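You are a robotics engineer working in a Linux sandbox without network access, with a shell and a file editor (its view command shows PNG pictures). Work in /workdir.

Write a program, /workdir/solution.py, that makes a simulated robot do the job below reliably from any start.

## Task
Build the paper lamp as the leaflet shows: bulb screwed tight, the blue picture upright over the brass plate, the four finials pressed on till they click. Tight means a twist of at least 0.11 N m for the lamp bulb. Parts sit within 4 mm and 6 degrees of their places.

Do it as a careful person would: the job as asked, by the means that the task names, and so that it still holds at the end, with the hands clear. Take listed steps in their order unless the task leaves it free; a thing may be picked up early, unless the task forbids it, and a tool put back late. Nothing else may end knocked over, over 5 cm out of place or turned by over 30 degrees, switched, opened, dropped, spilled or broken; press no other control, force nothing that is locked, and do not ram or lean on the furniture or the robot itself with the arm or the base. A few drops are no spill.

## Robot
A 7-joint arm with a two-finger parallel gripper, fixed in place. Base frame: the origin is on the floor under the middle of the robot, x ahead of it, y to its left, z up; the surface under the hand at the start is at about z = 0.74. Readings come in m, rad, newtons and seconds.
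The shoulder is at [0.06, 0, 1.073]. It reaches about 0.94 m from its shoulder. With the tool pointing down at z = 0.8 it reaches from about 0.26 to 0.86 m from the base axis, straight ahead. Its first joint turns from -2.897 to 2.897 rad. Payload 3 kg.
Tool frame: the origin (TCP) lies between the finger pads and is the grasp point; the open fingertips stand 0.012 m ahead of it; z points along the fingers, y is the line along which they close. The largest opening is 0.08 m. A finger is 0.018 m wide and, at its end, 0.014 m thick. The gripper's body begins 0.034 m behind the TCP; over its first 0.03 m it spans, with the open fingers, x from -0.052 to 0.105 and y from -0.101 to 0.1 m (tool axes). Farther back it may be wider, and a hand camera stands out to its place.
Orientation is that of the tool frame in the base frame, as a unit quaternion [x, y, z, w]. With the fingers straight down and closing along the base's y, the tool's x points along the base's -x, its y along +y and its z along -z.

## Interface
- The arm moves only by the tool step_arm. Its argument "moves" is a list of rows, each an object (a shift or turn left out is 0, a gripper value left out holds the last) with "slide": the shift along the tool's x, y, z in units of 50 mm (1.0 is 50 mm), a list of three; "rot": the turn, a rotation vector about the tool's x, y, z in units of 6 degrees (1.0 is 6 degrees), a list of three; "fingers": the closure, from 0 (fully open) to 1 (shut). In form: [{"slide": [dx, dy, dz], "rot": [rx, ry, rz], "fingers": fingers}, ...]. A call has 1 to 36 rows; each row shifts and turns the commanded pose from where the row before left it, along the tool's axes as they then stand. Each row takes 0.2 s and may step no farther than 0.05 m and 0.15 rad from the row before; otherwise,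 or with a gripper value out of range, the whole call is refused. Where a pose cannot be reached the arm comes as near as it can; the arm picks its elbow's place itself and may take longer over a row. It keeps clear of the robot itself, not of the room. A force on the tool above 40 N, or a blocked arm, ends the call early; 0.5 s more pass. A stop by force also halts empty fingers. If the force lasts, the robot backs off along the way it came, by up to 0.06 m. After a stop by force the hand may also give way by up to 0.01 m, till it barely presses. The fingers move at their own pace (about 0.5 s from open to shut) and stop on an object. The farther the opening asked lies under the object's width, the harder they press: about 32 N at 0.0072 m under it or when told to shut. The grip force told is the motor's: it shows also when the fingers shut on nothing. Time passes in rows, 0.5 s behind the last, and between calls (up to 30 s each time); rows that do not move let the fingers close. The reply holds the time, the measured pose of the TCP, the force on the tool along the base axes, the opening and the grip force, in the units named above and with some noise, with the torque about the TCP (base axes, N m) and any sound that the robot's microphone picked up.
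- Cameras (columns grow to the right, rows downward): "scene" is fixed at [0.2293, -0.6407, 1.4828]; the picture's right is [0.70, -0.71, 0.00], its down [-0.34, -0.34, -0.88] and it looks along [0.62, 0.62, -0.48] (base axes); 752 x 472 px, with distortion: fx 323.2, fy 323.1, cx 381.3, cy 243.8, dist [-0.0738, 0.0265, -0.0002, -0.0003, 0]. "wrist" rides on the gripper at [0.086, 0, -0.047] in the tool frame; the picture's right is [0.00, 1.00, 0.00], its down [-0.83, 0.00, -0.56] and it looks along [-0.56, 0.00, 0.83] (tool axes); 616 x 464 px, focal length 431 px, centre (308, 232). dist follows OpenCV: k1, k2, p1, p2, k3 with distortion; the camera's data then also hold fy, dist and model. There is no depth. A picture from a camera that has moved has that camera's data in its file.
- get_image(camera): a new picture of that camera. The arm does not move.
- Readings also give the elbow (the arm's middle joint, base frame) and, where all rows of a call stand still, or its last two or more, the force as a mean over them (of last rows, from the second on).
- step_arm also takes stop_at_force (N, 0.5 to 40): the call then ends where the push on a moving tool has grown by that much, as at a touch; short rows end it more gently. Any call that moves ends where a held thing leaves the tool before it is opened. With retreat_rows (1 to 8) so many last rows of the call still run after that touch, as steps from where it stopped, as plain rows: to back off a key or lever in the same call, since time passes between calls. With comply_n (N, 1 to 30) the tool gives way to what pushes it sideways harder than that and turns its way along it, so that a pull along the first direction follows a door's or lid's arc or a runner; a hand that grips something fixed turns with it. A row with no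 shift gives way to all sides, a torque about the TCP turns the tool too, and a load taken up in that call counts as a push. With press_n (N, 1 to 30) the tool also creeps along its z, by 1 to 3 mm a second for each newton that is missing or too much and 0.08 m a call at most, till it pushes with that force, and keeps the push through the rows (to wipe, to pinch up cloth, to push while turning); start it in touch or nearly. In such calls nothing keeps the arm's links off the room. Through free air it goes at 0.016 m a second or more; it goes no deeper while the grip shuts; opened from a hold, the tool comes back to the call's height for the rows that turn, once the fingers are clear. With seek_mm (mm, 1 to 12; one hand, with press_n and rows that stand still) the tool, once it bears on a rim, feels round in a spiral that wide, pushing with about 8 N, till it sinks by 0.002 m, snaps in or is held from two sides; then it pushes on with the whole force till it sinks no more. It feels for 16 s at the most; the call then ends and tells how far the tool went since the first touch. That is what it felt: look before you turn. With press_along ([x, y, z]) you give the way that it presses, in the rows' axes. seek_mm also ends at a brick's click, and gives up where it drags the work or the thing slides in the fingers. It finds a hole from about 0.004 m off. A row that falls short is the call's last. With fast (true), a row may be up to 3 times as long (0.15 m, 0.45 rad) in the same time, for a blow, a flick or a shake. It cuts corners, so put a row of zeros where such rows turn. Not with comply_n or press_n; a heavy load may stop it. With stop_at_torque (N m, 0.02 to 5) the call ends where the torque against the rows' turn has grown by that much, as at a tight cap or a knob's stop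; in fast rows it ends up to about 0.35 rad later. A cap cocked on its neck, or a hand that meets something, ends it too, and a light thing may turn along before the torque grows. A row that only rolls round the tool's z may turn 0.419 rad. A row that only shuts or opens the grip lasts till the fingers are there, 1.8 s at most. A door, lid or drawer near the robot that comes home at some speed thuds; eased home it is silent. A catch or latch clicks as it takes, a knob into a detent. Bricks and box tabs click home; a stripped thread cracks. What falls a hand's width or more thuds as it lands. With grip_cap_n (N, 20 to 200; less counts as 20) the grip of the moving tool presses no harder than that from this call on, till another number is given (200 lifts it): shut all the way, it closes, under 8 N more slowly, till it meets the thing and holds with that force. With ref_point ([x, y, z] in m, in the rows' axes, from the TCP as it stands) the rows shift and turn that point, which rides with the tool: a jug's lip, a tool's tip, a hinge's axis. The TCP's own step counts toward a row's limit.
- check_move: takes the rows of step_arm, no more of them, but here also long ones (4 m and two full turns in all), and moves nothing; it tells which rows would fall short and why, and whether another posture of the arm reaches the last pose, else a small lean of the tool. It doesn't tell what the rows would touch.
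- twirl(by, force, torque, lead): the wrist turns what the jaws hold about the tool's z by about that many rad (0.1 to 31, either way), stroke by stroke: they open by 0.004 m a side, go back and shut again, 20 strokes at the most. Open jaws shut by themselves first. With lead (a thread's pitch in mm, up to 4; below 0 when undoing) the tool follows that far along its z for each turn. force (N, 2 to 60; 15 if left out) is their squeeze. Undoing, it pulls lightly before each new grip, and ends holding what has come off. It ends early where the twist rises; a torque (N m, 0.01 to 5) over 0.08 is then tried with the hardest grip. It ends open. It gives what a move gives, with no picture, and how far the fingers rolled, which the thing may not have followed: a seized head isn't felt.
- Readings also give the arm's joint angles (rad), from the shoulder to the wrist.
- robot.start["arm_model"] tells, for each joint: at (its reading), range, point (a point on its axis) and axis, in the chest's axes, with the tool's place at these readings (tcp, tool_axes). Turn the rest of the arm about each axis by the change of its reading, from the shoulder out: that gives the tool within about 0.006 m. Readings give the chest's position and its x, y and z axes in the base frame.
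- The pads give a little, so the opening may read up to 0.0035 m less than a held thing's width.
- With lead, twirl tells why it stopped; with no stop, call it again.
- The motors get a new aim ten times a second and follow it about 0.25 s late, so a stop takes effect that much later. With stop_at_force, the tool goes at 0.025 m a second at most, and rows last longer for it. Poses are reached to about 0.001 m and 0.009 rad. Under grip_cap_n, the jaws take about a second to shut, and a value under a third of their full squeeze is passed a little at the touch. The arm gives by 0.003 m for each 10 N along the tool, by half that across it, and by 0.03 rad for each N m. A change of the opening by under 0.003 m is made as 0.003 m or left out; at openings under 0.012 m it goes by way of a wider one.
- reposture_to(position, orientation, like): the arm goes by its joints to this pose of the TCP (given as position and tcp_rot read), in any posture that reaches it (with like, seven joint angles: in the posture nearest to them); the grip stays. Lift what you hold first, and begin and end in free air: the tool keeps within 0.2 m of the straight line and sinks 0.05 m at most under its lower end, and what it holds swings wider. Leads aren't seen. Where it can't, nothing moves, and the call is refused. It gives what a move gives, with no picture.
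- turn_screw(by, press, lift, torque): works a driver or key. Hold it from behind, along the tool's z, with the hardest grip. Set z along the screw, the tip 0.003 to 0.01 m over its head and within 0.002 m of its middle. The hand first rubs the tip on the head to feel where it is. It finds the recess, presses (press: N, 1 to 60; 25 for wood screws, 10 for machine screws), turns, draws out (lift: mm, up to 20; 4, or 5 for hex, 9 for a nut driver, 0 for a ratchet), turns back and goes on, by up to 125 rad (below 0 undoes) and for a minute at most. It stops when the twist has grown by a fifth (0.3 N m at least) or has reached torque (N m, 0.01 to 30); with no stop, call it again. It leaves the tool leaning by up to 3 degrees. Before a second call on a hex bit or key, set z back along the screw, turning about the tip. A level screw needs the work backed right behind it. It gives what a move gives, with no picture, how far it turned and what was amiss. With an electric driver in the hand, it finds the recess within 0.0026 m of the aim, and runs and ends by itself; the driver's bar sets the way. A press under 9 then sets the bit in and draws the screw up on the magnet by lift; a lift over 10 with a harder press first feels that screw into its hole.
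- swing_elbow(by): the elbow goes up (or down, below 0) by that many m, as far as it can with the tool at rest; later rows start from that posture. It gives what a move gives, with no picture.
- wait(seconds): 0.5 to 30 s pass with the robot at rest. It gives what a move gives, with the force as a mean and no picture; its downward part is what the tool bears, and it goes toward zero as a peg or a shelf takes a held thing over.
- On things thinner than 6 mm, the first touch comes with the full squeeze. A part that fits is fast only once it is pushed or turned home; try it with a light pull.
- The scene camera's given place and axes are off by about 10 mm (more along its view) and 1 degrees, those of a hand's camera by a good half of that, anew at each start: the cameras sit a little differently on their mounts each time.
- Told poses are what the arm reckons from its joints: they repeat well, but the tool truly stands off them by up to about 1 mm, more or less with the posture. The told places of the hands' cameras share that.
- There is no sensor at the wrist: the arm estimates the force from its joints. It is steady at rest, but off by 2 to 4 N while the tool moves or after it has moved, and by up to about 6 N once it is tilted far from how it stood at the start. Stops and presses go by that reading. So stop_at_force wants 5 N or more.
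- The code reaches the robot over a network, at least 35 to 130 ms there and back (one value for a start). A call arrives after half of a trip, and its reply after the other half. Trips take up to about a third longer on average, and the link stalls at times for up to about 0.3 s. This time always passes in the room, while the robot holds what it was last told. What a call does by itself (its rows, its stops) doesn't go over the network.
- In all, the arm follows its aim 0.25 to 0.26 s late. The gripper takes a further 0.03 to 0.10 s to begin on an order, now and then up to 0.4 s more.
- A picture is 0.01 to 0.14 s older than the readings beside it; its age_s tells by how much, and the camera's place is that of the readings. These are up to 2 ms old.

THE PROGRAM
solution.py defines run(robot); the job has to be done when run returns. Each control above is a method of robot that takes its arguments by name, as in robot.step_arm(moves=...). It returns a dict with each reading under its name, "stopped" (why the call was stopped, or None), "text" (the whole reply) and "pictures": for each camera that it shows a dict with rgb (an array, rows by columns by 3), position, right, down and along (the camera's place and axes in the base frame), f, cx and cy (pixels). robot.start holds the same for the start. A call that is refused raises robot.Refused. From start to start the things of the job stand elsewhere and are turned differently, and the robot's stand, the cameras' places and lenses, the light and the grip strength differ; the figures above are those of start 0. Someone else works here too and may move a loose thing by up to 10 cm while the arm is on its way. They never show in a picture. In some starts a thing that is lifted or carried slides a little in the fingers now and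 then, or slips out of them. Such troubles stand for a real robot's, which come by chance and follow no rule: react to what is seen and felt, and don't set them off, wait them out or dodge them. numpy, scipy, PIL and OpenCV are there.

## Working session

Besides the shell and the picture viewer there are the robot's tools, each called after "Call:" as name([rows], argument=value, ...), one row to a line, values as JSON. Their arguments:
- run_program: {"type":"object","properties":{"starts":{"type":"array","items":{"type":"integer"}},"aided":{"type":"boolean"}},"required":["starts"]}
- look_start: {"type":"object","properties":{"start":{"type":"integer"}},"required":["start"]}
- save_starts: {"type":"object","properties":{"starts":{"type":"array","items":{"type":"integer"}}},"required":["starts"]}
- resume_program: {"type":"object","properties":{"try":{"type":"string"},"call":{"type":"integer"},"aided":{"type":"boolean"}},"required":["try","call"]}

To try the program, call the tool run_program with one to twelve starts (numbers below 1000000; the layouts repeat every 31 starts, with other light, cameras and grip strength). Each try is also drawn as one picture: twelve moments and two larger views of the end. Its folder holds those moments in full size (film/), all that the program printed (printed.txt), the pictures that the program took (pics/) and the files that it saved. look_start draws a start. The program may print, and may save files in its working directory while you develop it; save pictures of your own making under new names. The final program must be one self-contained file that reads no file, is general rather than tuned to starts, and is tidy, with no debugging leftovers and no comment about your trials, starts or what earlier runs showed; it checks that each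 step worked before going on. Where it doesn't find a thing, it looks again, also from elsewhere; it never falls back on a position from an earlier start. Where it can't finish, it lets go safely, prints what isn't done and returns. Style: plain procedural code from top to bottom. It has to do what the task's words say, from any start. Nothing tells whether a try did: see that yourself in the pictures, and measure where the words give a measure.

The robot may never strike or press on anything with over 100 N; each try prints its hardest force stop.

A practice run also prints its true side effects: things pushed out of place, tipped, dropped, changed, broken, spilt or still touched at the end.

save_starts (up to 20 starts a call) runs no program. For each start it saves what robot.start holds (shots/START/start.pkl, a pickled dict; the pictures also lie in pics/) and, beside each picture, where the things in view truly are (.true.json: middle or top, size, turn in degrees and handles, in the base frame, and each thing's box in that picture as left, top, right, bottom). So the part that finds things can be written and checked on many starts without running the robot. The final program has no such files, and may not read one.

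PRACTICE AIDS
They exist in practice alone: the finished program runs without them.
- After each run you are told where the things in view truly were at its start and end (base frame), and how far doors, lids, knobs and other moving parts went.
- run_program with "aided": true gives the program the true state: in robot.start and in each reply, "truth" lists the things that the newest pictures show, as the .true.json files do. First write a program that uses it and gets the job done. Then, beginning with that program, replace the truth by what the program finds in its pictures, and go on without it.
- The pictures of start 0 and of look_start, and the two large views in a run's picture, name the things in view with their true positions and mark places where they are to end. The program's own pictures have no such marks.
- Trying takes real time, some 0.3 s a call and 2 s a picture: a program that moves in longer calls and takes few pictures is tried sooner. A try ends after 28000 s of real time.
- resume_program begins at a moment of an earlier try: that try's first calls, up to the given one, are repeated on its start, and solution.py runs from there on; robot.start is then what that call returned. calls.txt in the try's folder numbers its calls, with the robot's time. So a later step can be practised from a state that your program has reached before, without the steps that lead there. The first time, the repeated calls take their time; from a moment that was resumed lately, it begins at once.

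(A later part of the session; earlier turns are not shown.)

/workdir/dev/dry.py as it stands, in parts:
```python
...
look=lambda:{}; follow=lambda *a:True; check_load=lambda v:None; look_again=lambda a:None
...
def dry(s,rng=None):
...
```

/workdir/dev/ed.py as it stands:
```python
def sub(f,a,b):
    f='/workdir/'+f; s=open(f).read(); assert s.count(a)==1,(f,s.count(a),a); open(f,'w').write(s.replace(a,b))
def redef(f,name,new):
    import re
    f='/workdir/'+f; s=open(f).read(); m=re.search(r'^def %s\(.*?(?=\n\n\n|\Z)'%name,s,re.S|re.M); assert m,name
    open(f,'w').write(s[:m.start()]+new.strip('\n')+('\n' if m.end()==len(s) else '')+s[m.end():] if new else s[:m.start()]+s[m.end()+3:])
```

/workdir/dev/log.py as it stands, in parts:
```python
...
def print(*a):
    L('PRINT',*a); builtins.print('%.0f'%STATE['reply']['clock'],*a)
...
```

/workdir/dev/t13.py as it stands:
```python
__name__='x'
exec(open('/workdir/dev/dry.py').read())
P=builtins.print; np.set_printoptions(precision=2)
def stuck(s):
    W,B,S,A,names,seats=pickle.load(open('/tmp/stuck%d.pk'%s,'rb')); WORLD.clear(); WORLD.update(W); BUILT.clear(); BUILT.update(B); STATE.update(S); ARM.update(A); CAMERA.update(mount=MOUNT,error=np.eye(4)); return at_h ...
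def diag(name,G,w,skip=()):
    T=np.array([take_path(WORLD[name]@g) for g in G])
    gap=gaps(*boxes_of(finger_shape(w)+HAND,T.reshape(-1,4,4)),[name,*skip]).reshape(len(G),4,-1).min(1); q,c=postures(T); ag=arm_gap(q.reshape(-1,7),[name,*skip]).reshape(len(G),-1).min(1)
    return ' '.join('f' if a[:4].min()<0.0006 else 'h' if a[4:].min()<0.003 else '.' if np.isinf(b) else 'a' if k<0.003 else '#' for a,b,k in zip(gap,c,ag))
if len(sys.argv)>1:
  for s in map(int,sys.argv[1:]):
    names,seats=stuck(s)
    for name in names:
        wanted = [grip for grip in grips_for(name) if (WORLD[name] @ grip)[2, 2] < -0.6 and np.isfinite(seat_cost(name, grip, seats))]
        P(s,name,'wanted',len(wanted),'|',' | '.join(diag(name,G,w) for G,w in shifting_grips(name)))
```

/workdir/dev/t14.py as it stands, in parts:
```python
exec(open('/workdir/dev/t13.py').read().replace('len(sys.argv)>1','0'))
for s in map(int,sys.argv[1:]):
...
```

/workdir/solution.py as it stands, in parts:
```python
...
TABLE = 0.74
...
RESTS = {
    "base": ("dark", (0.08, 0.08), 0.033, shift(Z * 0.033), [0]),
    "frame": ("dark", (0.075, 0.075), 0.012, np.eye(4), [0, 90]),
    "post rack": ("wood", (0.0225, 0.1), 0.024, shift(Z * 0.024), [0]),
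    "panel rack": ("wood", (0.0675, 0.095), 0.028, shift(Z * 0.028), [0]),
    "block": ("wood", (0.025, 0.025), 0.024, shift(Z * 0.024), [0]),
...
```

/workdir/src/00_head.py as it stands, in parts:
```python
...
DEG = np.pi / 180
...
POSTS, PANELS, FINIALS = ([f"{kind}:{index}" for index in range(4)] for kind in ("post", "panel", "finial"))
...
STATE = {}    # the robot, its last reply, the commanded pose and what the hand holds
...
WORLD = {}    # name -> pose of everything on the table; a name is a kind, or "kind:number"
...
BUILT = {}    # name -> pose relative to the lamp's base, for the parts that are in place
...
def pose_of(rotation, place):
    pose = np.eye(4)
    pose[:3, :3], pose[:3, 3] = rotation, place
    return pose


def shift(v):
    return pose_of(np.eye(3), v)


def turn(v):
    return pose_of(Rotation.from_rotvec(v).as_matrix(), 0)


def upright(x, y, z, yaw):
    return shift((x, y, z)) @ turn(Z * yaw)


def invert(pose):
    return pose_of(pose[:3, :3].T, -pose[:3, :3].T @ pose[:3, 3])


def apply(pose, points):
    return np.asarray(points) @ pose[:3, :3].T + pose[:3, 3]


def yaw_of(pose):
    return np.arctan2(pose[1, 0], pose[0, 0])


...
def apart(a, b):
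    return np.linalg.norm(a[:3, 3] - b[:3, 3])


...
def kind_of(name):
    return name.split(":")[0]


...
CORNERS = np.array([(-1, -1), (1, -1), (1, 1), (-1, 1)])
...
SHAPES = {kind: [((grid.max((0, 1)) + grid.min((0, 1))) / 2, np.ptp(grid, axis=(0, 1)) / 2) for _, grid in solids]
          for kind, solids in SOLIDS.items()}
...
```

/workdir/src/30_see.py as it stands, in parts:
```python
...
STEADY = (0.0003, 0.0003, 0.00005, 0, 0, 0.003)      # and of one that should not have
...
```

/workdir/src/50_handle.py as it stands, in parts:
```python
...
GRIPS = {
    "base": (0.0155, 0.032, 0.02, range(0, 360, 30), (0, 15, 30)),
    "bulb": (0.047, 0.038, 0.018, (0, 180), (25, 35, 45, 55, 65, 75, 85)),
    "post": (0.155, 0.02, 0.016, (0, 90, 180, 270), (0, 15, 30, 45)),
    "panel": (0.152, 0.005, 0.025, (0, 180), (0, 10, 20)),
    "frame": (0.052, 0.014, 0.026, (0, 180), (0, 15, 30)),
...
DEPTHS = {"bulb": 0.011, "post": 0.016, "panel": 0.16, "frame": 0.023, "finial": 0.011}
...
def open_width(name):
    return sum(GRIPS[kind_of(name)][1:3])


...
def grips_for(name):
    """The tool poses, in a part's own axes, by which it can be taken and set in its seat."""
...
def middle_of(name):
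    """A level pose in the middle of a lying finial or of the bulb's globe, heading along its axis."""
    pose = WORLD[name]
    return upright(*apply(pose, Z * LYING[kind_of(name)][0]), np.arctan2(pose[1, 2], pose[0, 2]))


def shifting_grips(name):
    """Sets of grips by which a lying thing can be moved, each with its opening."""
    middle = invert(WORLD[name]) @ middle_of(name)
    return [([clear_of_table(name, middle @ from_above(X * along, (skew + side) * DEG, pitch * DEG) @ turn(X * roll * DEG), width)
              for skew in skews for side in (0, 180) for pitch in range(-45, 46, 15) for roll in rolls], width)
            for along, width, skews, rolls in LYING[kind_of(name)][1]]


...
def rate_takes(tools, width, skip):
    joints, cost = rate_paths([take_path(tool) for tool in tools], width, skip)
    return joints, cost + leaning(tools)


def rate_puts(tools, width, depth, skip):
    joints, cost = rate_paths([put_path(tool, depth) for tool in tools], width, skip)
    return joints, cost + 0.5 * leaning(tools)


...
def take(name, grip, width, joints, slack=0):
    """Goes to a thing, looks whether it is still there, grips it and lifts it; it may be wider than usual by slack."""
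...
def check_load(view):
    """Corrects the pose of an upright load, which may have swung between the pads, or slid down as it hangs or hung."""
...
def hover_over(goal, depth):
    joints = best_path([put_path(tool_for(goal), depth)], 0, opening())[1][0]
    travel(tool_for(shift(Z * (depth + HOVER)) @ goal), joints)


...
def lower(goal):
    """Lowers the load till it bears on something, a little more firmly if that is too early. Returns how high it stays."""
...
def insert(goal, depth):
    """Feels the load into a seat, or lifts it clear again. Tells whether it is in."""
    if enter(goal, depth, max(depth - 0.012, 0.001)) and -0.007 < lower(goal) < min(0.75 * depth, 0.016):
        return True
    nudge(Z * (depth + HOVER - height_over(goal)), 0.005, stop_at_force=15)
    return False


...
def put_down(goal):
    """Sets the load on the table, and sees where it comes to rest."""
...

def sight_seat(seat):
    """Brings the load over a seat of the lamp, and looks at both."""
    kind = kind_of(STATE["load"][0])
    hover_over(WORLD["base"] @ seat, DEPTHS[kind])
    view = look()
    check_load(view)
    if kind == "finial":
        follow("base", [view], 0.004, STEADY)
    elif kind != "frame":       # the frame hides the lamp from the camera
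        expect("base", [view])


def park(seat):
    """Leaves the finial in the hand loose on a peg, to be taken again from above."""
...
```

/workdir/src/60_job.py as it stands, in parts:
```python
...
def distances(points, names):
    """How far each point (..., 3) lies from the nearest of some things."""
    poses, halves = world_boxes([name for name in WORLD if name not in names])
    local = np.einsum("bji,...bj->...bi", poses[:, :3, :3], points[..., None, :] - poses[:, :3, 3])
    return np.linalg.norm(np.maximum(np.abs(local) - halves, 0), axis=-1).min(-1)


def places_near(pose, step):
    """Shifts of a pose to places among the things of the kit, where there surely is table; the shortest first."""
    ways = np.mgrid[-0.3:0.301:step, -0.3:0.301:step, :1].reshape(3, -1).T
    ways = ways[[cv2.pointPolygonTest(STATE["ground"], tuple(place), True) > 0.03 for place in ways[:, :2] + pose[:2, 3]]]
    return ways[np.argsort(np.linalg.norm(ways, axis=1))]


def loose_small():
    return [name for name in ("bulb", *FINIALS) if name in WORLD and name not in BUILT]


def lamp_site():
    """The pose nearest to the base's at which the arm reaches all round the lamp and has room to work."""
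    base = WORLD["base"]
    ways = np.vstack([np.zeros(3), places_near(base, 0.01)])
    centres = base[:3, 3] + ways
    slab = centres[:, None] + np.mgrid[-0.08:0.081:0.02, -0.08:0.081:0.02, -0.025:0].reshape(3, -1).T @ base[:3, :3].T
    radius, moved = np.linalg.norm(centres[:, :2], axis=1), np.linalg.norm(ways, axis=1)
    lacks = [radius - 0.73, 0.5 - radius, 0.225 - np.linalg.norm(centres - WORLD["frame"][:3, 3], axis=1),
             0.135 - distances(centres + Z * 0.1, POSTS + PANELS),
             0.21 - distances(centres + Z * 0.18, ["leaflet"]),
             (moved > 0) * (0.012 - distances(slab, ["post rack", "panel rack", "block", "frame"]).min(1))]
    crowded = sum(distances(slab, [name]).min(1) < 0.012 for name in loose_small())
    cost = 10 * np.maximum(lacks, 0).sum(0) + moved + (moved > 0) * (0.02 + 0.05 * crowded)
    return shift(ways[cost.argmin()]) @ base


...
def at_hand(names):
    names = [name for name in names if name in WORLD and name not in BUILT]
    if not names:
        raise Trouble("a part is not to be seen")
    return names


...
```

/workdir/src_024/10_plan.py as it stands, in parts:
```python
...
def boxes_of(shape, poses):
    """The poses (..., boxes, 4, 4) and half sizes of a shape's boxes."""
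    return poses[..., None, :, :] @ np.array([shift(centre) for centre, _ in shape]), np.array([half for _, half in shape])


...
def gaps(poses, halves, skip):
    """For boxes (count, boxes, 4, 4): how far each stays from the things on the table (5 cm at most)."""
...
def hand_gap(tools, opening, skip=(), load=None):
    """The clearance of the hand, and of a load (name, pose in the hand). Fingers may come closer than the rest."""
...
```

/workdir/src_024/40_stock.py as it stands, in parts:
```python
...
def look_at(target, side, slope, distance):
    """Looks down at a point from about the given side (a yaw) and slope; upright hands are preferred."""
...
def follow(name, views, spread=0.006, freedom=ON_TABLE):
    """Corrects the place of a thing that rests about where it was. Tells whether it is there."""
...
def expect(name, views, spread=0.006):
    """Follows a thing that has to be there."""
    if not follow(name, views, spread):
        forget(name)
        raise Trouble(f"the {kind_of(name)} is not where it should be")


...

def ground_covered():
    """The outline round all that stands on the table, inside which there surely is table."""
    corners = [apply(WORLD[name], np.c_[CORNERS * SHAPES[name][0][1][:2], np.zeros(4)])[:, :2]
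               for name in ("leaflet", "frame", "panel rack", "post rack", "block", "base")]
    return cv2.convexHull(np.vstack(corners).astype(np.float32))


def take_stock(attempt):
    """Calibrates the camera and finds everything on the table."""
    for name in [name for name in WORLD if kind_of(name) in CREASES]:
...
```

```bash
cd /workdir; cat > dev/t15.py <<'E'
exec(open('/workdir/dev/t13.py').read().replace('len(sys.argv)>1','0'))
_sa=shift_aside
def shift_aside(name,wanted,gone=()):
    W=dict(WORLD); r=_sa(name,wanted,gone)
    if not r:
        P('FAIL',name,len(BUILT),middle_of(name)[:3,3].round(3),round(yaw_of(middle_of(name))/DEG),len(wanted),'base',WORLD['base'][:2,3].round(3))
        for G,w in shifting_grips(name): P('   ',w,diag(name,G,w,['lamp']).replace(' ',''))
    return r
for s in map(int,sys.argv[1:]): dry(s)
E
export OMP_NUM_THREADS=1 OPENBLAS_NUM_THREADS=1; python3 dev/t15.py 8 > /tmp/o1 & python3 dev/t15.py 29; wait; cat /tmp/o1
```

```text
FAIL finial:1 0 [ 0.69 -0.07  0.75] 40 6 base [0.73 0.1 ]
    0.034 fffffffffffffffhhffffffffhhfffffffffffffff
    0.05 ffffffffffffffhhhffffffffhhhffffffffffffff
    0.026 ffhffffffffhff
    0.044 hhhhffffffhhhhhhhhhffffhhhhhhhhhhffffhhhhhffffffffffffffffffffffffffffffffffffffffff
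FAIL finial:1 0 [ 0.69 -0.07  0.75] 40 6 base [0.72 0.1 ]
    0.034 fffffffffffffffhhffffffffhhfffffffffffffff
    0.05 ffffffffffffffhhhffffffffhhhffffffffffffff
    0.026 ffhffffffffhff
    0.044 hhhhffffffhhhhhhhhhffffhhhhhhhhhhffffhhhhhffffffffffffffffffffffffffffffffffffffffff
FAIL finial:1 13 [ 0.69 -0.07  0.75] 40 10 base [0.72 0.1 ]
    0.034 fffffffffffffffhhffffffffhhfffffffffffffff
    0.05 ffffffffffffffhhhffffffffhhhffffffffffffff
    0.026 ffhffffffffhff
    0.044 fhhahffffahhhfhhhahhffhhhhhhhhhahhffhhhhhhffffffffffffffffffffffffffffffffffffffffff
FAIL finial:1 13 [ 0.69 -0.07  0.75] 40 10 base [0.72 0.1 ]
    0.034 fffffffffffffffhhffffffffhhfffffffffffffff
    0.05 ffffffffffffffhhhffffffffhhhffffffffffffff
    0.026 ffhffffffffhff
    0.044 fhhahffffahhhfhhhahhffhhhhhhhhhahhffhhhhhhffffffffffffffffffffffffffffffffffffffffff
29 FAILED 37s fi2w50/15 ->218 bae/0 ->10 bub/30 fi3/45 fi2/15 fi0/0 Trouble: the hand cannot get at the finial. Trouble: the hand cannot get at the finial.
FAIL finial:2 0 [0.7  0.35 0.75] -171 6 base [0.54 0.21]
    0.034 fffhhhhhhhhffffffhhhhhhhhfffffhhhhhhhhhhff
    0.05 ffffffffffffffffffffffffffffffffffffffffff
    0.026 ffhhhhhhhhhhff
    0.044 ffffffffffffffffffffffffffffffffffffffffffffhhhhhhhhhhfffffhhhffhhhfffffffffffffffff
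FAIL finial:2 13 [0.7  0.35 0.75] -171 6 base [0.54 0.21]
    0.034 fhhahhhh..ahhfffha.hhh..ahffhhhahhhh.aahhh
    0.05 ffffffffffffffffffffffffffffffffffffffffff
    0.026 hhhahhhh..ahhh
    0.044 fffffffffffffffffffffffffffffffffffffffffffhhhhhhh.ahhhfffaaahff.aahffffffffffffffff
FAIL finial:2 13 [0.7  0.35 0.75] -171 6 base [0.54 0.21]
    0.034 fhhahhhh..ahhfffha.hhh..ahffhhhahhhh.aahhh
    0.05 ffffffffffffffffffffffffffffffffffffffffff
    0.026 hhhahhhh..ahhh
    0.044 fffffffffffffffffffffffffffffffffffffffffffhhhhhhh.ahhhfffaaahff.aahffffffffffffffff
8 FAILED 36s bubw50/0 ->180 bub/0 fi3/45 fi1/0 fi0/15 Trouble: the hand cannot get at the finial. Trouble: the hand cannot get at the finial.
```

```bash
cd /workdir; python3 - <<'E'
import sys; sys.path.insert(0,'/workdir/dev')
from ed import *
s=open('/workdir/src/60_job.py').read()
sub('src/60_job.py','''def lamp_site():
    """The pose nearest to the base's at which the arm reaches all round the lamp and has room to work."""''','''def awkwardness(name, site=None):
    """The cost of the best grip on a lying thing: as things stand, or beside the finished lamp at a site."""
    gone = ()
    if site is not None:
        WORLD["lamp"], gone = site @ shift(-Z * 0.033), ("base", "frame", "bulb", *POSTS, *PANELS)
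    cost = min(rate_takes(WORLD[name] @ grips, width, (name, *gone))[1].min() for grips, width in shifting_grips(name)[:2 if gone else 4])
    WORLD.pop("lamp", None)
    return cost


def lamp_site():
    """The pose nearest to the base's at which the arm reaches all round the lamp and has room to work."""''')
sub('src/60_job.py','''    return shift(ways[cost.argmin()]) @ base
''','''    hemmed_in = [name for name in at_hand(FINIALS) if np.isinf(awkwardness(name))]
    sites = []
    for way in ways[np.argsort(cost)[:200]]:
        if all(apart(site, shift(way) @ base) > 0.025 for site in sites):
            sites.append(shift(way) @ base)
    return min(sites[:12], key=lambda site: sum(np.isinf(awkwardness(name, site)) for name in hemmed_in))
''')
E
sed -n '/^def shift_aside/,/^def make_room/p' src/60_job.py
```

```text
def shift_aside(name, wanted, gone=()):
    """Lays a finial or the bulb where the hand can take it by one of the wanted grips, once some things are gone.

    Tells whether there was a way to do so.
    """
    middle, width, skip = middle_of(name), open_width(name), (name, *gone)
    ways = places_near(middle, 0.03)
    goals = np.array([shift(way) @ middle @ turn(Z * yaw) for way in ways for yaw in np.arange(12) * 30 * DEG])
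    goals = goals @ invert(middle) @ WORLD[name]
    goals = goals[gaps(*boxes_of(SHAPES[kind_of(name)], goals), (name, "table")).min(1) > 0.02]
    goals = goals[np.max([hand_gap(goals @ grip, width, (*skip, "table")) for grip in wanted], 0) > 0.015]
    if not len(goals):
        return False
    goals = goals[np.linspace(0, len(goals) - 1, min(len(goals), 100)).astype(int)]
    cost = np.min([rate_takes(goals @ grip, width, skip)[1] for grip in wanted], 0)
    cost += np.linalg.norm(goals[:, :3, 3] - middle[:3, 3], axis=1)
    order = np.argsort(cost)[:40]
    for grips, width in shifting_grips(name):
        grips = np.array(grips)[np.argsort(rate_takes(WORLD[name] @ grips, width, (name, "lamp"))[1])[:8]]
        best, grip, joints, index = best_transfer(name, grips, width, goals[order], 0, cost[order], ["lamp"])
        if np.isfinite(best):
            WORLD.pop("lamp", None)
            take(name, grip, width, joints, slack=width)
            put_down(goals[order[index]])
            return True
    return False


def clear_site(site):
    """Moves the small things that are where the base is to go, or that the hand could not get at beside the lamp."""
    gone = ["base", "frame", "bulb", *POSTS, *PANELS]
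    for name in loose_small():
        WORLD["lamp"] = site @ shift(-Z * 0.033)
        covered = apart(site, WORLD["base"]) > 0.004 and distances(middle_of(name)[:3, 3], ["lamp"]) < 0.035
        free = min(rate_takes([WORLD[name] @ grip for grip in grips], width, (name, *gone))[1].min()
                   for grips, width in shifting_grips(name))
        if covered or name != "bulb" and free > 1.8:
            shift_aside(name, sorted(grips_for(name), key=lambda grip: (WORLD[name] @ grip)[2, 2])[:6], gone * (name != "bulb"))
        WORLD.pop("lamp", None)


def make_room(attempt):
```

```bash
cd /workdir; python3 - <<'E'
import sys; sys.path.insert(0,'/workdir/dev')
from ed import *
redef('src/60_job.py','awkwardness','''
def foresee(site):
    """Puts a stand-in for the finished lamp at a site, or (None) takes it away. Returns the things that it replaces."""
    WORLD.pop("lamp", None)
    if site is None:
        return ()
    WORLD["lamp"] = site @ shift(-Z * 0.033)
    return "base", "frame", "bulb", *POSTS, *PANELS


def awkwardness(name, site=None):
    """The cost of the best grip on a lying thing: as things stand, or beside the finished lamp at a site."""
    skip = (name, *foresee(site))
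    costs = [rate_takes(WORLD[name] @ grips, width, skip)[1].min() for grips, width in shifting_grips(name)]
    foresee(None)
    return min(cost + 0.4 * rank for rank, cost in enumerate(costs))
''')
redef('src/60_job.py','shift_aside','''
def better_places(name, wanted, site):
    """Free places for a lying thing where the hand could take it by a wanted grip, and their costs; the best first."""
    middle, width, skip = middle_of(name), open_width(name), (name, *foresee(site))
    goals = np.array([shift(way) @ middle @ turn(Z * yaw) for way in places_near(middle, 0.03) for yaw in np.arange(12) * 30 * DEG])
    goals = goals @ invert(middle) @ WORLD[name]
    goals = goals[gaps(*boxes_of(SHAPES[kind_of(name)], goals), (name, "table")).min(1) > 0.02]
    goals = goals[np.max([hand_gap(goals @ grip, width, (*skip, "table")) for grip in wanted], 0) > 0.015]
    goals = goals[::len(goals) // 100 + 1]
    costs = np.min([rate_takes(goals @ grip, width, skip)[1] for grip in wanted], 0) if len(goals) else np.zeros(0)
    costs += np.linalg.norm(goals[:, :3, 3] - middle[:3, 3], axis=1)
    foresee(None)
    order = np.argsort(costs)[:40]
    return goals[order], costs[order]


def shift_aside(name, wanted, site=None):
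    """Lays a thing where the hand can take it by a wanted grip, now or beside the lamp at a site. Tells whether it could."""
    goals, costs = better_places(name, wanted, site)
    for grips, width in shifting_grips(name) if len(goals) else ():
        grips = np.array(grips)[np.argsort(rate_takes(WORLD[name] @ grips, width, [name])[1])[:8]]
        cost, grip, joints, index = best_transfer(name, grips, width, goals, 0, costs)
        if np.isfinite(cost):
            take(name, grip, width, joints, slack=width)
            put_down(goals[index])
            return True
    return False
''')
redef('src/60_job.py','clear_site','''
def clear_site(site):
    """Moves the small things that are where the base is to go, or that the hand could not get at beside the lamp."""
    for name in loose_small():
        covered = apart(site, WORLD["base"]) > 0.004 and np.abs(apply(invert(site), middle_of(name)[:3, 3])[:2]).max() < 0.115
        if covered or name != "bulb" and awkwardness(name, site) > 1.8:
            shift_aside(name, sorted(grips_for(name), key=lambda grip: (WORLD[name] @ grip)[2, 2])[:6], site)
''')
redef('src/50_handle.py','best_transfer','''
def best_transfer(name, grips, width, goals, depth, penalties=0):
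    """The best way to bring a thing to one of some goals: its cost, the grip, the joints before it and the goal's index."""
    joints, take_cost = rate_takes([WORLD[name] @ grip for grip in grips], width, [name])
    cost = np.full((len(grips), len(goals)), np.inf)
    for index in np.flatnonzero(np.isfinite(take_cost)):
        there, put_cost = rate_puts([goal @ grips[index] for goal in goals], width, depth, [name])
        cost[index] = take_cost[index] + put_cost + 0.1 * np.abs(there[:, 0] - joints[index, -1]).max(1) + penalties
    index, goal = np.unravel_index(cost.argmin(), cost.shape)
    return cost[index, goal], grips[index], joints[index, 0], goal
''')
# sight_seat, insert
redef('src/50_handle.py','sight_seat','''
def sight_seat(seat):
    """Brings the load over a seat of the lamp and looks at both; where the lamp does not show, also from elsewhere."""
    kind = kind_of(STATE["load"][0])
    hover_over(WORLD["base"] @ seat, DEPTHS[kind])
    view = look()
    check_load(view)
    if kind == "finial":
        follow("base", [view], 0.004, STEADY)
    elif kind != "frame" and not follow("base", [view]):       # the frame hides the lamp from the camera
        expect("base", look_at(WORLD["base"][:3, 3], np.pi, 60 * DEG, 0.4))
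        hover_over(WORLD["base"] @ seat, DEPTHS[kind])
''')
sub('src/50_handle.py','and -0.007 < lower(goal) < min(0.75 * depth, 0.016):','and abs(lower(goal)) < min(0.7 * depth, 0.016):')
E
bash dev/dryall.sh
```

```text
0 ok 34s fi0/0 ->175 fi1/0 ->284 bub/0 fi0/0 fi2/15 fi3/15 fi1/0
1 ok 30s bae/0 ->10 bub/0 po0/30 fi0/0 park fi0/0 fi3/15 fi1/15 fi2/30 ->92 fi2/0
2 FAILED 33s fi1w50/0 ->372 bub/0 fi3/15 fi1/0 fi0/30 ->150 fi0/15 Trouble: the hand cannot get at the finial. Trouble: the hand cannot get at the finial.
3 ok 38s fi0/0 ->108 fi1/0 ->135 bae/0 ->58 bub/0 po1/30 po0/30 fi1/0 park fi1/0 fi0/15 fi2/0 fi3/0
4 FAILED 40s bub/0 po1/30 po0/30 fi3/0 park fi3/0 fi2/0 fi1w50/0 ->209 fi1/0 Trouble: the hand cannot get at the finial. Trouble: the hand cannot get at the finial.
5 ok 40s fi3/15 ->227 bub/0 ->23 bub/0 fi3/0 park fi3/15 fi2/45 fi1/15 fi0/30 ->136 fi0/15
6 ok 36s fi0/0 ->192 bub/15 ->289 bub/0 fi2/0 park fi2/0 fi0/0 fi1/0 fi3/0
7 ok 37s fi0w50/0 ->216 fi1/0 ->201 fi2/0 ->91 bae/0 ->30 bub/10 fi1/15 fi3/0 fi0/0 fi2/0
8 FAILED 38s bubw50/0 ->164 bub/0 fi3/45 fi1/0 fi0/15 Trouble: the hand cannot get at the finial. Trouble: the hand cannot get at the finial.
9 ok 44s fi1/0 ->361 bub/15 ->168 bub/0 fi1/15 fi2/0 fi0/30 ->187 fi0/0 fi3/15 ->67 fi3/0
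10 ok 27s bub/0 fi1/0 fi0/0 fi2/15 fi3w50/0 ->67 fi3/0
11 ok 23s fi0/0 ->134 bae/0 ->32 bub/0 fi3/15 fi0/0 fi1/0 fi2/0
12 ok 35s fi0w50/0 ->300 fi1/15 ->235 bub/15 ->70 bub/0 fi0/30 fi3/0 fi1/15 fi2w50/15 ->164 fi2/0
13 ok 34s fi0w44/15 ->232 bub/20 fi1/0 park fi1/0 fi3/0 fi0/0 fi2w50/0 ->24 fi2/15
14 ok 41s fi0/0 ->153 fi1w50/15 ->118 fi2/0 ->87 bub/0 po3/30 fi1/0 park fi1/0 fi2/0 fi0/0 fi3/30 ->133 fi3/0
15 ok 31s bae/0 ->28 bub/30 fi0/15 fi2/0 fi1/15 fi3w50/0 ->312 fi3/0
16 ok 42s fi1/15 ->244 fi3/0 ->182 bub/0 fi1/0 fi3/15 fi0w50/30 ->42 fi0/30 fi2/15 ->209 fi2/0
17 FAILED 9s bae/0 ->85 Trouble: the hand cannot get at the bulb. Trouble: the hand cannot get at the bulb.
18 FAILED 39s fi1w50/15 ->267 bub/0 fi1/0 park fi1/15 fi3/0 fi0/15 ->77 fi0/0 Trouble: the hand cannot get at the finial. Trouble: the hand cannot get at the finial.
19 ok 33s fi0/0 ->78 bae/0 ->36 bub/0 fi0/0 park fi0/0 fi2/15 fi1/0 fi3/0
20 ok 36s fi1/0 ->120 bae/0 ->32 bub/0 fi2/0 park fi2/0 fi3/0 fi1/0 fi0/30
21 FAILED 15s fi0/0 ->85 fi1/15 ->214 bae/0 ->102 Trouble: the hand cannot get at the bulb. Trouble: the hand cannot get at the bulb.
22 ok 26s fi0/0 ->62 bae/0 ->40 bub/0 po0/30 fi2/45 fi1/0 fi3/30 fi0/0
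23 ok 30s bub/0 ->261 bae/0 ->10 bub/30 po3/30 fi1/15 fi2/30 fi0/0 fi3w50/0 ->101 fi3/0
24 ok 28s fi0/0 ->200 bub/0 fi3/45 fi1/0 fi2/15 fi0/0
25 ok 30s fi0/0 ->158 bub/10 fi1/0 fi0/15 fi2/30 park fi2/0 fi3w50/0 ->50 fi3/0
26 ok 34s fi1w50/0 ->337 bae/0 ->40 bub/20 fi1/0 park fi1/0 fi0/15 fi2/0 fi3/15
27 ok 33s fi0/0 ->215 fi1/0 ->211 bae/0 ->122 bub/0 ->30 bub/0 po0/30 fi1/0 park fi1/0 fi2/0 fi0/15 fi3/15
28 ok 26s bub/20 fi1/30 fi2/15 fi3/30 fi0/15
29 ok 39s fi2w50/15 ->247 bae/0 ->100 fi1w44/15 ->116 bub/30 fi3/15 fi2/0 fi1/0 fi0w50/0 ->214 fi0/0
30 ok 31s fi0/15 ->199 fi2/0 ->384 bub/0 po2/30 fi0/0 fi3/0 fi1/15 fi2/15
```

```bash
cd /workdir; cat > dev/t15.py <<'E'
exec(open('/workdir/dev/t13.py').read().replace('len(sys.argv)>1','0'))
_sa=shift_aside; _aw=awkwardness
def awkwardness(n,site=None):
    r=_aw(n,site)
    if r>1.2: P('  awk',n,None if site is None else site[:2,3].round(3),round(r,2))
    return r
def shift_aside(name,wanted,site=None):
    W=dict(WORLD); r=_sa(name,wanted,site)
    if not r:
        g,c=better_places(name,wanted,site)
        P('FAIL',name,len(BUILT),middle_of(name)[:3,3].round(3),round(yaw_of(middle_of(name))/DEG),len(wanted),'base',WORLD['base'][:2,3].round(3),'goals',len(g),np.isfinite(c).sum())
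        for G,w in shifting_grips(name): P('   ',w,diag(name,G,w,['lamp']).replace(' ',''))
        if BUILT: raise SystemExit
    return r
for s in map(int,sys.argv[1:]):
    P('==',s)
    try: dry(s)
    except SystemExit: pass
E
export OMP_NUM_THREADS=1 OPENBLAS_NUM_THREADS=1; python3 dev/t15.py 8 2 > /tmp/o1 & python3 dev/t15.py 4 18; wait; cat /tmp/o1
```

```text
== 4
  awk finial:0 None 1.82
  awk finial:0 [0.69 0.16] inf
FAIL finial:0 0 [0.82 0.19 0.75] 29 6 base [0.69 0.16] goals 9 0
    0.034 hh.hhhhhhhhhhhhhhhhhffh.hhhhhh.hhhhhhhhhhh
    0.05 fffffhhhhffffffffffffffffffffffhhhhhhhhfff
    0.026 hh.hhhhhh#hhhh
    0.044 hhhhhffffhhhhhhhhffffffffhhhhhffffffffffhhhh.hhhhhhhhhhhhh.#hhffhhhhhhhhh#hhffh#hhhh
FAIL finial:0 12 [0.82 0.19 0.75] 29 10 base [0.69 0.16] goals 40 40
    0.034 hhhhhffffhhhhhhhhhhffffhhhhhhhhhhffffhhhhh
    0.05 fffffhhhhffffffffffffffffffffffhhhhhhhhfff
    0.026 hhhhhffffhhhhh
    0.044 hhhhhffffhhhhhhhhffffffffhhhhhffffffffffhhhhhhhffffhhhhhhhhhhffffhhhhhhhhhhffffhhhhh
== 18
  awk finial:2 None inf
  awk finial:2 [0.53 0.28] inf
  awk finial:2 [0.51 0.27] inf
  awk finial:2 [0.51 0.3 ] inf
  awk finial:2 [0.55 0.3 ] inf
  awk finial:2 [0.56 0.28] inf
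  awk finial:2 [0.49 0.28] inf
  awk finial:2 [0.53 0.33] inf
  awk finial:2 [0.51 0.23] inf
  awk finial:2 [0.49 0.33] inf
  awk finial:2 [0.48 0.26] inf
  awk finial:2 [0.47 0.3 ] inf
  awk finial:2 [0.46 0.28] inf
  awk finial:0 [0.53 0.28] 1.22
  awk finial:1 [0.53 0.28] inf
  awk finial:2 [0.53 0.28] inf
FAIL finial:2 0 [0.65 0.45 0.75] 157 6 base [0.53 0.28] goals 40 4
    0.034 fhhhffffffhhhfhhhhffffffhhhhffffffffffffff
    0.05 ffffffffffffffffffffffffffffffffffffffffff
    0.026 fhhhffffffhhhf
    0.044 hhhhffffffhhhhfffhffffffhfffffffffffffffffffffffffffffffffffffffffffffffffffffffffff
FAIL finial:2 13 [0.65 0.45 0.75] 157 5 base [0.53 0.28] goals 40 40
    0.034 faaaaffffaaahfhhhaahff.aahhhffffffffffffff
    0.05 ffffffffffffffffffffffffffffffffffffffffff
    0.026 faaaaffffaaahf
    0.044 hhha.hff..ahhhfffa.ffff.afffffffffffffffffffffffffffffffffffffffffffffffffffffffffff
== 8
  awk finial:2 None inf
  awk finial:2 [0.54 0.21] inf
  awk finial:2 [0.52 0.19] inf
  awk finial:2 [0.52 0.23] inf
  awk finial:2 [0.56 0.19] inf
  awk finial:2 [0.56 0.23] inf
  awk finial:2 [0.54 0.17] inf
  awk finial:2 [0.5  0.21] inf
  awk finial:2 [0.54 0.25] inf
  awk finial:2 [0.58 0.21] inf
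  awk finial:2 [0.5  0.17] inf
  awk finial:2 [0.5  0.25] inf
  awk finial:2 [0.58 0.17] inf
  awk finial:2 [0.54 0.21] inf
FAIL finial:2 0 [0.7  0.35 0.75] -171 6 base [0.54 0.21] goals 40 4
    0.034 fffhhhhhhhhffffffhhhhhhhhfffffhhhhhhhhhhff
    0.05 ffffffffffffffffffffffffffffffffffffffffff
    0.026 ffhhhhhhhhhhff
    0.044 ffffffffffffffffffffffffffffffffffffffffffffhhhhhhhhhhfffffhhhffhhhfffffffffffffffff
  awk finial:3 [0.54 0.21] 1.32
FAIL finial:2 13 [0.7  0.35 0.75] -171 6 base [0.54 0.21] goals 40 40
    0.034 fhhahhhh..ahhfffha.hhh..ahffhhhahhhh.aahhh
    0.05 ffffffffffffffffffffffffffffffffffffffffff
    0.026 hhhahhhh..ahhh
    0.044 fffffffffffffffffffffffffffffffffffffffffffhhhhhhh.ahhhfffaaahff.aahffffffffffffffff
== 2
  awk finial:2 None inf
  awk finial:2 [0.61 0.06] 1.96
  awk finial:2 [0.59 0.04] inf
  awk finial:2 [0.59 0.08] 1.32
  awk finial:2 [0.63 0.08] 1.32
  awk finial:2 [0.57 0.06] 1.96
  awk finial:2 [0.6  0.01] inf
  awk finial:2 [0.66 0.07] 1.32
  awk finial:2 [0.57 0.02] inf
  awk finial:2 [0.55 0.04] 1.96
  awk finial:0 [0.61 0.06] 2.57
FAIL finial:0 0 [ 0.64 -0.11  0.75] 92 6 base [0.61 0.06] goals 40 0
    0.034 hh#hhhhhha#hhhhh#hhhhhha#hhhh##hhhhhh##hhh
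    0.05 hhhhhhhhhhhhhhhhhhhhhhhhhhhhhhhhhhhhhhhhhh
    0.026 h#hhhhhhha#hhh
    0.044 h###hhhhhh#hhhhh##hhhhhh#hhhhh#hhhhhhhh#hhh##hhhhhha#hhhhh##hhhhhh.hhhhh#hhhhhhhhhhh
  awk finial:1 [0.61 0.06] inf
  awk finial:2 [0.61 0.06] 1.96
FAIL finial:2 0 [ 0.8  -0.2   0.75] 125 6 base [0.61 0.06] goals 40 0
    0.034 ffffffffffffffffffffffffffffffffffffffffff
    0.05 ffhhhhhhhhhhffffhhhhhhhhhhfffhhhhhhhhhhhhf
    0.026 ffffffffffffff
    0.044 fffffffffffffffffffffffffffffffhhhhhhhhfffffffffffffffffffffffffffffffhhhhffffffhhhh
FAIL finial:2 13 [ 0.8  -0.2   0.75] 125 9 base [0.61 0.06] goals 40 11
    0.034 ffffffffffffffffffffffffffffffffffffffffff
    0.05 hh...hhh..#hhhfh...hhh..#hhfhh#..hhh..#hhh
    0.026 ffffffffffffff
    0.044 fffffffffffffffffffffffffffffh.#.hhh..#hhfffffffffffffffffffffffffffffh.a#hffff##ahh
```

```bash
cd /workdir; python3 - <<'E'
import sys; sys.path.insert(0,'/workdir/dev')
from ed import *
redef('src/40_stock.py','ground_covered','''
def ground_covered():
    """Points a centimetre apart where there surely is table: the rectangle round the kit, square to the fixed racks."""
    rack = WORLD["post rack"]
    corners = apply(invert(rack), np.vstack([apply(WORLD[name], np.c_[CORNERS * SHAPES[name][0][1][:2], np.zeros(4)])
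                                             for name in ("leaflet", "frame", "panel rack", "post rack", "block", "base")]))
    low, high = corners.min(0) + 0.03, corners.max(0) - 0.03
    return apply(rack, np.mgrid[low[0]:high[0]:0.01, low[1]:high[1]:0.01, :1].reshape(3, -1).T) * (1, 1, 0)
''')
redef('src/60_job.py','places_near','''
def spread_out(places, costs, spacing, count):
    """The cheapest of some places, no two of them closer than spacing."""
    chosen = []
    while len(chosen) < count and np.isfinite(costs).any():
        chosen.append(places[costs.argmin()])
        costs = np.where(np.linalg.norm(places - chosen[-1], axis=1) < spacing, np.inf, costs)
    return chosen
''')
redef('src/60_job.py','lamp_site','''
def lamp_site():
    """The pose nearest to the base's at which the arm reaches all round the lamp, and past it to the finials."""
    base = WORLD["base"]
    centres = np.vstack([base[:3, 3], STATE["ground"] + Z * base[2, 3]])
    slab = centres[:, None] + np.mgrid[-0.08:0.081:0.02, -0.08:0.081:0.02, -0.025:0].reshape(3, -1).T @ base[:3, :3].T
    radius, moved = np.linalg.norm(centres[:, :2], axis=1), np.linalg.norm(centres - centres[0], axis=1)
    lacks = [radius - 0.73, 0.5 - radius, 0.225 - np.linalg.norm(centres - WORLD["frame"][:3, 3], axis=1),
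             0.135 - distances(centres + Z * 0.1, POSTS + PANELS), 0.21 - distances(centres + Z * 0.18, ["leaflet"])]
    blocked = (moved > 0) & (distances(slab, ["post rack", "panel rack", "block", "frame"]).min(1) < 0.012)
    crowded = sum(distances(slab, [name]).min(1) < 0.012 for name in loose_small())
    costs = 10 * np.maximum(lacks, 0).sum(0) + moved + (moved > 0) * (0.02 + 0.05 * crowded) + blocked
    sites = [pose_of(base[:3, :3], centre) for centre in spread_out(centres, np.where(costs < costs.min() + 0.35, costs, np.inf), 0.035, 20)]
    hemmed_in = [name for name in at_hand(FINIALS) if np.isinf(awkwardness(name))]
    return next((site for site in sites if all(np.isfinite(awkwardness(name, site)) for name in hemmed_in)), sites[0])
''')
redef('src/60_job.py','better_places','''
def better_places(name, wanted, site):
    """Poses for a lying thing in the most open places, and the cost of taking it there by one of the wanted grips."""
    middle, skip = middle_of(name), (name, *foresee(site))
    others = [other for other in WORLD if other not in (name, "table")]
    places = STATE["ground"] + Z * middle[2, 3]
    free, radius = distances(places, others), np.linalg.norm(places[:, :2], axis=1)
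    lacks = [2 * (0.06 - free), 0.11 - distances(places + Z * 0.06, others), 0.14 - distances(places + Z * 0.15, others),
             0.4 - radius, radius - 0.68]
    places = spread_out(places, np.where(free > 0.02 + GRIPS[kind_of(name)][1], np.maximum(lacks, 0).sum(0), np.inf), 0.1, 4)
    goals = np.array([upright(*place, yaw) for place in places for yaw in np.arange(12) * 30 * DEG]) @ invert(middle) @ WORLD[name]
    costs = np.min([rate_takes(goals @ grip, open_width(name), skip)[1] for grip in wanted], 0)
    foresee(None)
    return goals, np.minimum(costs, 5)
''')
sub('src/60_job.py','''    for grips, width in shifting_grips(name) if len(goals) else ():''','''    for grips, width in shifting_grips(name):''')
E
bash dev/dryall.sh
```

```text
0 ok 30s fi0/0 ->209 fi1/0 ->308 bub/0 fi0/0 fi2/15 fi1/0 fi3/15
1 ok 34s bae/0 ->6 bub/0 po0/30 fi3/0 park fi3/0 fi0/0 fi1/15 fi2/15 ->165 fi2/0
2 ok 33s fi0/0 ->367 fi1w50/0 ->448 bub/0 fi1/15 fi0/0 fi3/0 fi2w50/0 ->501 fi2/0
3 ok 36s fi0/0 ->168 fi1/0 ->171 bae/0 ->59 bub/0 po1/30 po0/30 fi1/0 park fi1/0 fi0/15 fi2/0 fi3/0
4 ok 30s fi0w26/15 ->281 bub/0 po1/30 po0/30 fi3/0 park fi3/0 fi0/0 fi2/0 fi1w50/0 ->297 fi1/0
5 ok 35s fi0w50/0 ->236 fi1/0 ->432 fi3/15 ->386 bub/0 ->111 bub/0 fi3/0 park fi3/15 fi1/0 fi0/0 fi2/45
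6 ok 33s fi0/0 ->206 bub/15 ->576 bub/0 fi0/0 park fi0/0 fi1/0 fi3/0 fi2/0
7 ok 31s fi0w50/0 ->231 fi1/0 ->257 fi2/0 ->119 bae/0 ->31 bub/10 fi2/15 fi3/0 fi0/0 fi1/0
8 ok 38s fi0/0 ->444 fi1/0 ->383 bae/0 ->103 bubw50/0 ->237 bub/0 fi3/45 fi2/15 fi1/0 fi0/0
9 ok 29s fi1/0 ->385 bub/15 ->283 bub/0 fi1/15 fi2/0 fi0/30 ->267 fi0/0 fi3/15 ->82 fi3/0
10 ok 24s bub/0 fi1/0 fi0/0 fi2/15 fi3w50/0 ->467 fi3/0
11 ok 22s bae/0 ->30 bub/0 fi3/15 fi0/0 fi1/0 fi2/0
12 ok 25s fi0w50/0 ->361 fi1/0 ->214 fi2/0 ->87 bub/15 ->29 bub/30 fi0/15 fi1/0 fi3/0 fi2/0
13 ok 36s fi0w44/15 ->325 bub/20 fi0/0 park fi0/0 fi3/0 fi1/0 fi2w50/0 ->398 fi2/0
14 ok 39s fi0/0 ->380 fi1w50/15 ->142 fi2/0 ->143 bub/0 po3/30 fi1/0 park fi1/0 fi0/0 fi2/0 fi3/30 ->209 fi3/0
15 ok 40s bub/30 fi1/15 park fi1/0 fi2/15 fi0w44/15 ->210 fi0/0 fi3w50/0 ->155 fi3/0
16 FAILED 32s fi0/0 ->228 fi1/15 ->201 fi2/0 ->375 fi3/0 ->240 bub/0 fi2/0 fi3/0 fi0/0 Trouble: the hand cannot get at the finial. Trouble: the hand cannot get at the finial.
17 FAILED 12s bae/0 ->82 Trouble: the hand cannot get at the bulb. Trouble: the hand cannot get at the bulb.
18 ok 29s bub/0 ->341 fi0/0 ->272 fi1w50/15 ->344 bae/0 ->90 bub/0 fi2/15 fi0/15 fi3/0 fi1/0
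19 ok 37s fi0/0 ->247 bae/0 ->38 bub/0 fi0/0 park fi0/0 fi2/0 fi1/0 fi3/0
20 ok 27s fi1/0 ->161 bae/0 ->28 bub/0 fi1/0 park fi1/0 fi3/0 fi2/0 fi0/30
21 FAILED 9s fi1/15 ->216 bae/0 ->108 Trouble: the hand cannot get at the bulb. Trouble: the hand cannot get at the bulb.
22 ok 24s fi0/0 ->116 bae/0 ->39 bub/0 po0/30 fi3/30 fi1/0 fi0/0 fi2/15
23 ok 33s bub/0 ->182 bae/0 ->10 bub/0 po3/30 fi1/15 fi2/30 fi0/0 fi3w50/0 ->126 fi3/0
24 ok 29s fi0/0 ->366 bub/0 fi3/45 fi1/0 fi2/15 fi0/0
25 ok 36s fi0/0 ->428 bub/10 fi1/0 fi0/0 fi2/30 park fi2/0 fi3w50/0 ->550 fi3/0
26 ok 32s fi1w50/0 ->354 bae/0 ->35 bub/0 fi1/0 park fi1/0 fi0/15 fi2/0 fi3/15
27 ok 38s fi0/0 ->244 fi1/0 ->151 bae/0 ->115 bub/0 ->272 bub/0 po0/30 fi0/0 park fi0/0 fi1/0 fi2/0 fi3/30 ->278 fi3/0
28 ok 21s bub/20 fi1/30 fi2/15 fi3/30 fi0/15
29 ok 33s fi2w50/15 ->279 bae/0 ->113 fi1w44/15 ->203 bub/30 fi3/15 fi1/0 fi2/0 fi0w50/0 ->241 fi0/0
30 ok 24s fi0/15 ->481 fi2/0 ->414 bub/0 po2/30 fi2/15 fi3/0 fi1/15 fi0/0
```

```bash
cd /workdir; python3 - <<'E'
import sys; sys.path.insert(0,'/workdir/dev')
from ed import *
sub('src/60_job.py','''0.21 - distances(centres + Z * 0.18, ["leaflet"])]''','''0.21 - distances(centres + Z * 0.18, ["leaflet"]),
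             centres[:, 0].min() + 0.04 * (moved > 0) - centres[:, 0]]''')
E
sed -i 's/^for s in map/_pd2=put_down\ndef put_down(g): P("  put",STATE["load"][0],g[:3,3].round(3),len(BUILT)); _pd2(g)\nfor s in map/' dev/t15.py; python3 dev/t15.py 16
```

```text
== 16
  awk finial:0 [0.56 0.12] inf
  put finial:0 [ 0.47 -0.13  0.75] 0
  awk finial:1 [0.56 0.12] inf
  put finial:1 [0.76 0.04 0.75] 0
  awk finial:2 [0.56 0.12] inf
  put finial:2 [ 0.5  -0.19  0.75] 0
  awk finial:3 [0.56 0.12] inf
  put finial:3 [0.5  0.28 0.75] 0
FAIL finial:1 13 [0.74 0.05 0.75] 150 7 base [0.56 0.12] goals 48 48
    0.034 hhahhhhhhaahhhhhahhhhhhaahhhhhhahhhhhhahhh
    0.05 hhhhhhhhhhhhhhhhhhhhhhhaahhhhhhhhhhhhhhhhh
    0.026 hhahhhhhhaahhh
    0.044 hhahhhhh.aahhhhhhhhhhh.aahhhhhhhhhhhhaahhhhhhhhhhhhhhhhhhhhhhhhhhhhhhhhhhhhhhhhhhhhh
```

```bash
cd /workdir; python3 - <<'E'
import sys; sys.path.insert(0,'/workdir/dev')
from ed import *
sub('src/60_job.py','''    lacks = [2 * (0.06 - free), 0.11 - distances(places + Z * 0.06, others), 0.14 - distances(places + Z * 0.15, others),
             0.4 - radius, radius - 0.68]
''','''    hand, forearm = places + Z * 0.08, places * (0.8, 0.8, 1) + Z * 0.25
    lacks = [2 * (0.06 - free), 0.12 - distances(hand, others), 0.1 - distances(forearm, others), 0.4 - radius, radius - 0.68]
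''')
sub('src/60_job.py','''np.inf), 0.1, 4)''','''np.inf), 0.08, 5)''')
E
cat > dev/rnd.py <<'E'
# dry run with the finials and the bulb scattered anew
__name__='x'
exec(open('/workdir/dev/dry.py').read())
def scatter(seed):
    def f(s):
        r=np.random.default_rng(seed); b=WORLD['post rack'][:3,3]
        for n in FINIALS+['bulb']: del WORLD[n]
        for n in FINIALS+['bulb']:
            while 1:
                p=upright(b[0]+r.uniform(-0.25,0.12),b[1]+r.uniform(-0.65,0.2),TABLE,r.uniform(0,6.3))@RESTS[kind_of(n)][3]
                if np.linalg.norm(p[:2,3])<0.82 and gaps(*boxes_of(SHAPES[kind_of(n)],p[None]),['table']).min()>0.015: break
            WORLD[n]=p
    return f
for seed in map(int,sys.argv[1:]): builtins.print(seed,end=' '); dry(seed%31,scatter(seed))
E
bash dev/dryall.sh | grep -v " ok "; cat src/*.py dev/log.py > solution.py
```

```text
17 FAILED 12s bae/0 ->82 Trouble: the hand cannot get at the bulb. Trouble: the hand cannot get at the bulb.
21 FAILED 13s fi1/15 ->251 bae/0 ->108 Trouble: the hand cannot get at the bulb. Trouble: the hand cannot get at the bulb.
```

```bash
cd /workdir; for n in 179 180 181 182 183 186 196; do echo == $n; tac runs/024_start$n/log.txt | awk '/heard: snap/{exit} {print}' | tac | grep "sits\|follow" | awk '{if($2=="follow") printf "\n B%s ",$5; else printf "%s%s%s ",substr($3,1,2) substr($3,length($3)),$5,$6}' | tail -4; echo; done; echo; grep -h "sits" runs/024_start1{79,80,81,82,83,86,96}/log.txt | awk '$1<600' | awk '{k=substr($3,1,3); n[k]++; if($4=="True"){t[k]++; s[k]=s[k] " " $5}else f[k]=f[k] " " $5 $6} END{for(k in n) print k,n[k],t[k],"F:",f[k]}' | cut -c1-300
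```

```text
== 179
 B[(0.6, po0(0.0,0) po1(1.0,61) po2(0.97,58) po3(0.86,40) pa0(0.0,0) pa1(1.0,86) pa2(1.0,77) pa3(0.0,0) fre(0.64,535) fi0(0.56,73) fi1(0.57,96) fi2(0.55,75) fi3(0.63,65) 
 B[(0.73, po0(0.0,0) pa0(0.0,0) pa3(0.0,0) 
 B[(0.76, po0(0.0,0) pa0(0.0,0) pa3(0.0,0) 
 B[(0.86, po0(0.0,0) pa0(0.0,0) pa3(0.0,0) 
== 180
 B[(0.75, po0(0.0,0) po1(0.0,0) po2(1.0,39) po3(1.0,61) pa0(0.0,0) pa1(1.0,93) pa2(0.0,0) pa3(0.0,0) fre(0.79,729) fi0(0.52,87) fi1(0.65,70) fi2(0.65,78) fi3(0.51,77) 
 B[(0.74, po0(0.99,73) po1(0.0,0) pa0(0.0,0) pa2(1.0,96) pa3(0.0,0) 
 B[(0.69, po1(0.93,72) pa0(1.0,66) pa3(0.0,0) 
 B[(0.75, pa3(0.0,0) 
== 181
 B[(0.67, po0(0.97,52) po1(1.0,64) po2(1.0,61) po3(0.0,0) pa0(0.0,0) pa1(1.0,77) pa2(1.0,82) pa3(0.0,0) fre(0.77,590) fi0(0.54,76) fi1(0.61,62) fi2(0.54,78) fi3(0.49,82) 
 B[(0.72, po3(0.0,0) pa0(0.0,0) pa3(0.0,0) fi3(0.49,62) 
 B[(0.73, po3(0.0,0) pa0(0.0,0) pa3(0.0,0) fi3(0.39,59) 
 B[(0.9, po3(0.0,0) pa0(0.0,0) pa3(0.0,0) fi3(0.72,89) 
== 182
 B[(0.73, po0(1.0,32) po1(1.0,62) po2(0.99,46) po3(0.0,0) pa0(0.0,0) pa1(0.99,67) pa2(0.0,0) pa3(1.0,87) fre(0.82,578) fi0(0.47,69) fi1(0.68,70) fi2(0.49,82) fi3(0.58,75) 
 B[(0.72, po3(0.0,0) pa0(0.0,0) pa2(0.0,0) fi0(0.46,73) fi2(0.46,57) 
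 B[(0.71, po3(0.0,0) pa0(0.0,0) pa2(0.0,0) fi0(0.62,48) fi2(0.35,54) 
 B[(0.87, po3(0.0,0) pa0(0.0,0) pa2(0.0,0) fi2(0.72,84) 
== 183
 B[(0.75, po0(1.0,34) po1(1.0,60) po2(0.0,0) po3(0.0,0) pa0(0.0,0) pa1(1.0,93) pa2(0.0,0) pa3(0.0,0) fre(0.8,652) fi0(0.48,72) fi1(0.7,73) fi2(0.47,80) fi3(0.57,72) 
 B[(0.77, po2(0.0,0) po3(0.94,66) pa0(0.0,0) pa2(0.0,0) pa3(0.96,65) fi0(0.39,63) fi2(0.6,75) 
 B[(0.7, po2(0.9,64) pa0(0.0,0) pa2(1.0,96) fi0(0.7,64) 
 B[(0.74, pa0(0.0,0) 
== 186
 B[(0.73, po0(0.0,0) po1(0.97,43) po2(0.0,0) po3(1.0,40) pa0(0.0,0) pa1(0.0,0) pa2(1.0,95) pa3(0.0,0) fre(0.84,639) fi0(0.59,58) fi1(0.44,46) fi2(0.42,69) fi3(0.38,63) 
 B[(0.72, po0(1.0,81) po2(0.0,0) pa0(0.0,0) pa1(0.0,0) pa3(1.0,89) fi1(0.79,75) fi2(0.43,72) fi3(0.6,66) 
 B[(0.75, po2(0.93,74) pa0(0.0,0) pa1(0.97,87) fi2(0.63,68) 
 B[(0.79, pa0(0.0,0) 
== 196
 B[(0.75, po0(0.0,0) po1(0.0,0) po2(0.99,50) po3(0.97,26) pa0(0.0,0) pa1(1.0,94) pa2(0.0,0) pa3(0.0,0) fre(0.81,759) fi0(0.51,38) fi1(0.52,57) fi2(0.44,68) fi3(0.54,92) 
 B[(0.76, po0(1.0,77) po1(0.0,0) pa0(0.0,0) pa2(1.0,96) pa3(0.0,0) fi2(0.75,76) 
 B[(0.69, po1(0.71,56) pa0(1.0,82) pa3(0.0,0) 
 B[(0.83, pa3(0.0,0) 

pan 22 22 F: 
bul 7 7 F: 
fra 2 2 F: 
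pos 28 28 F: 
```

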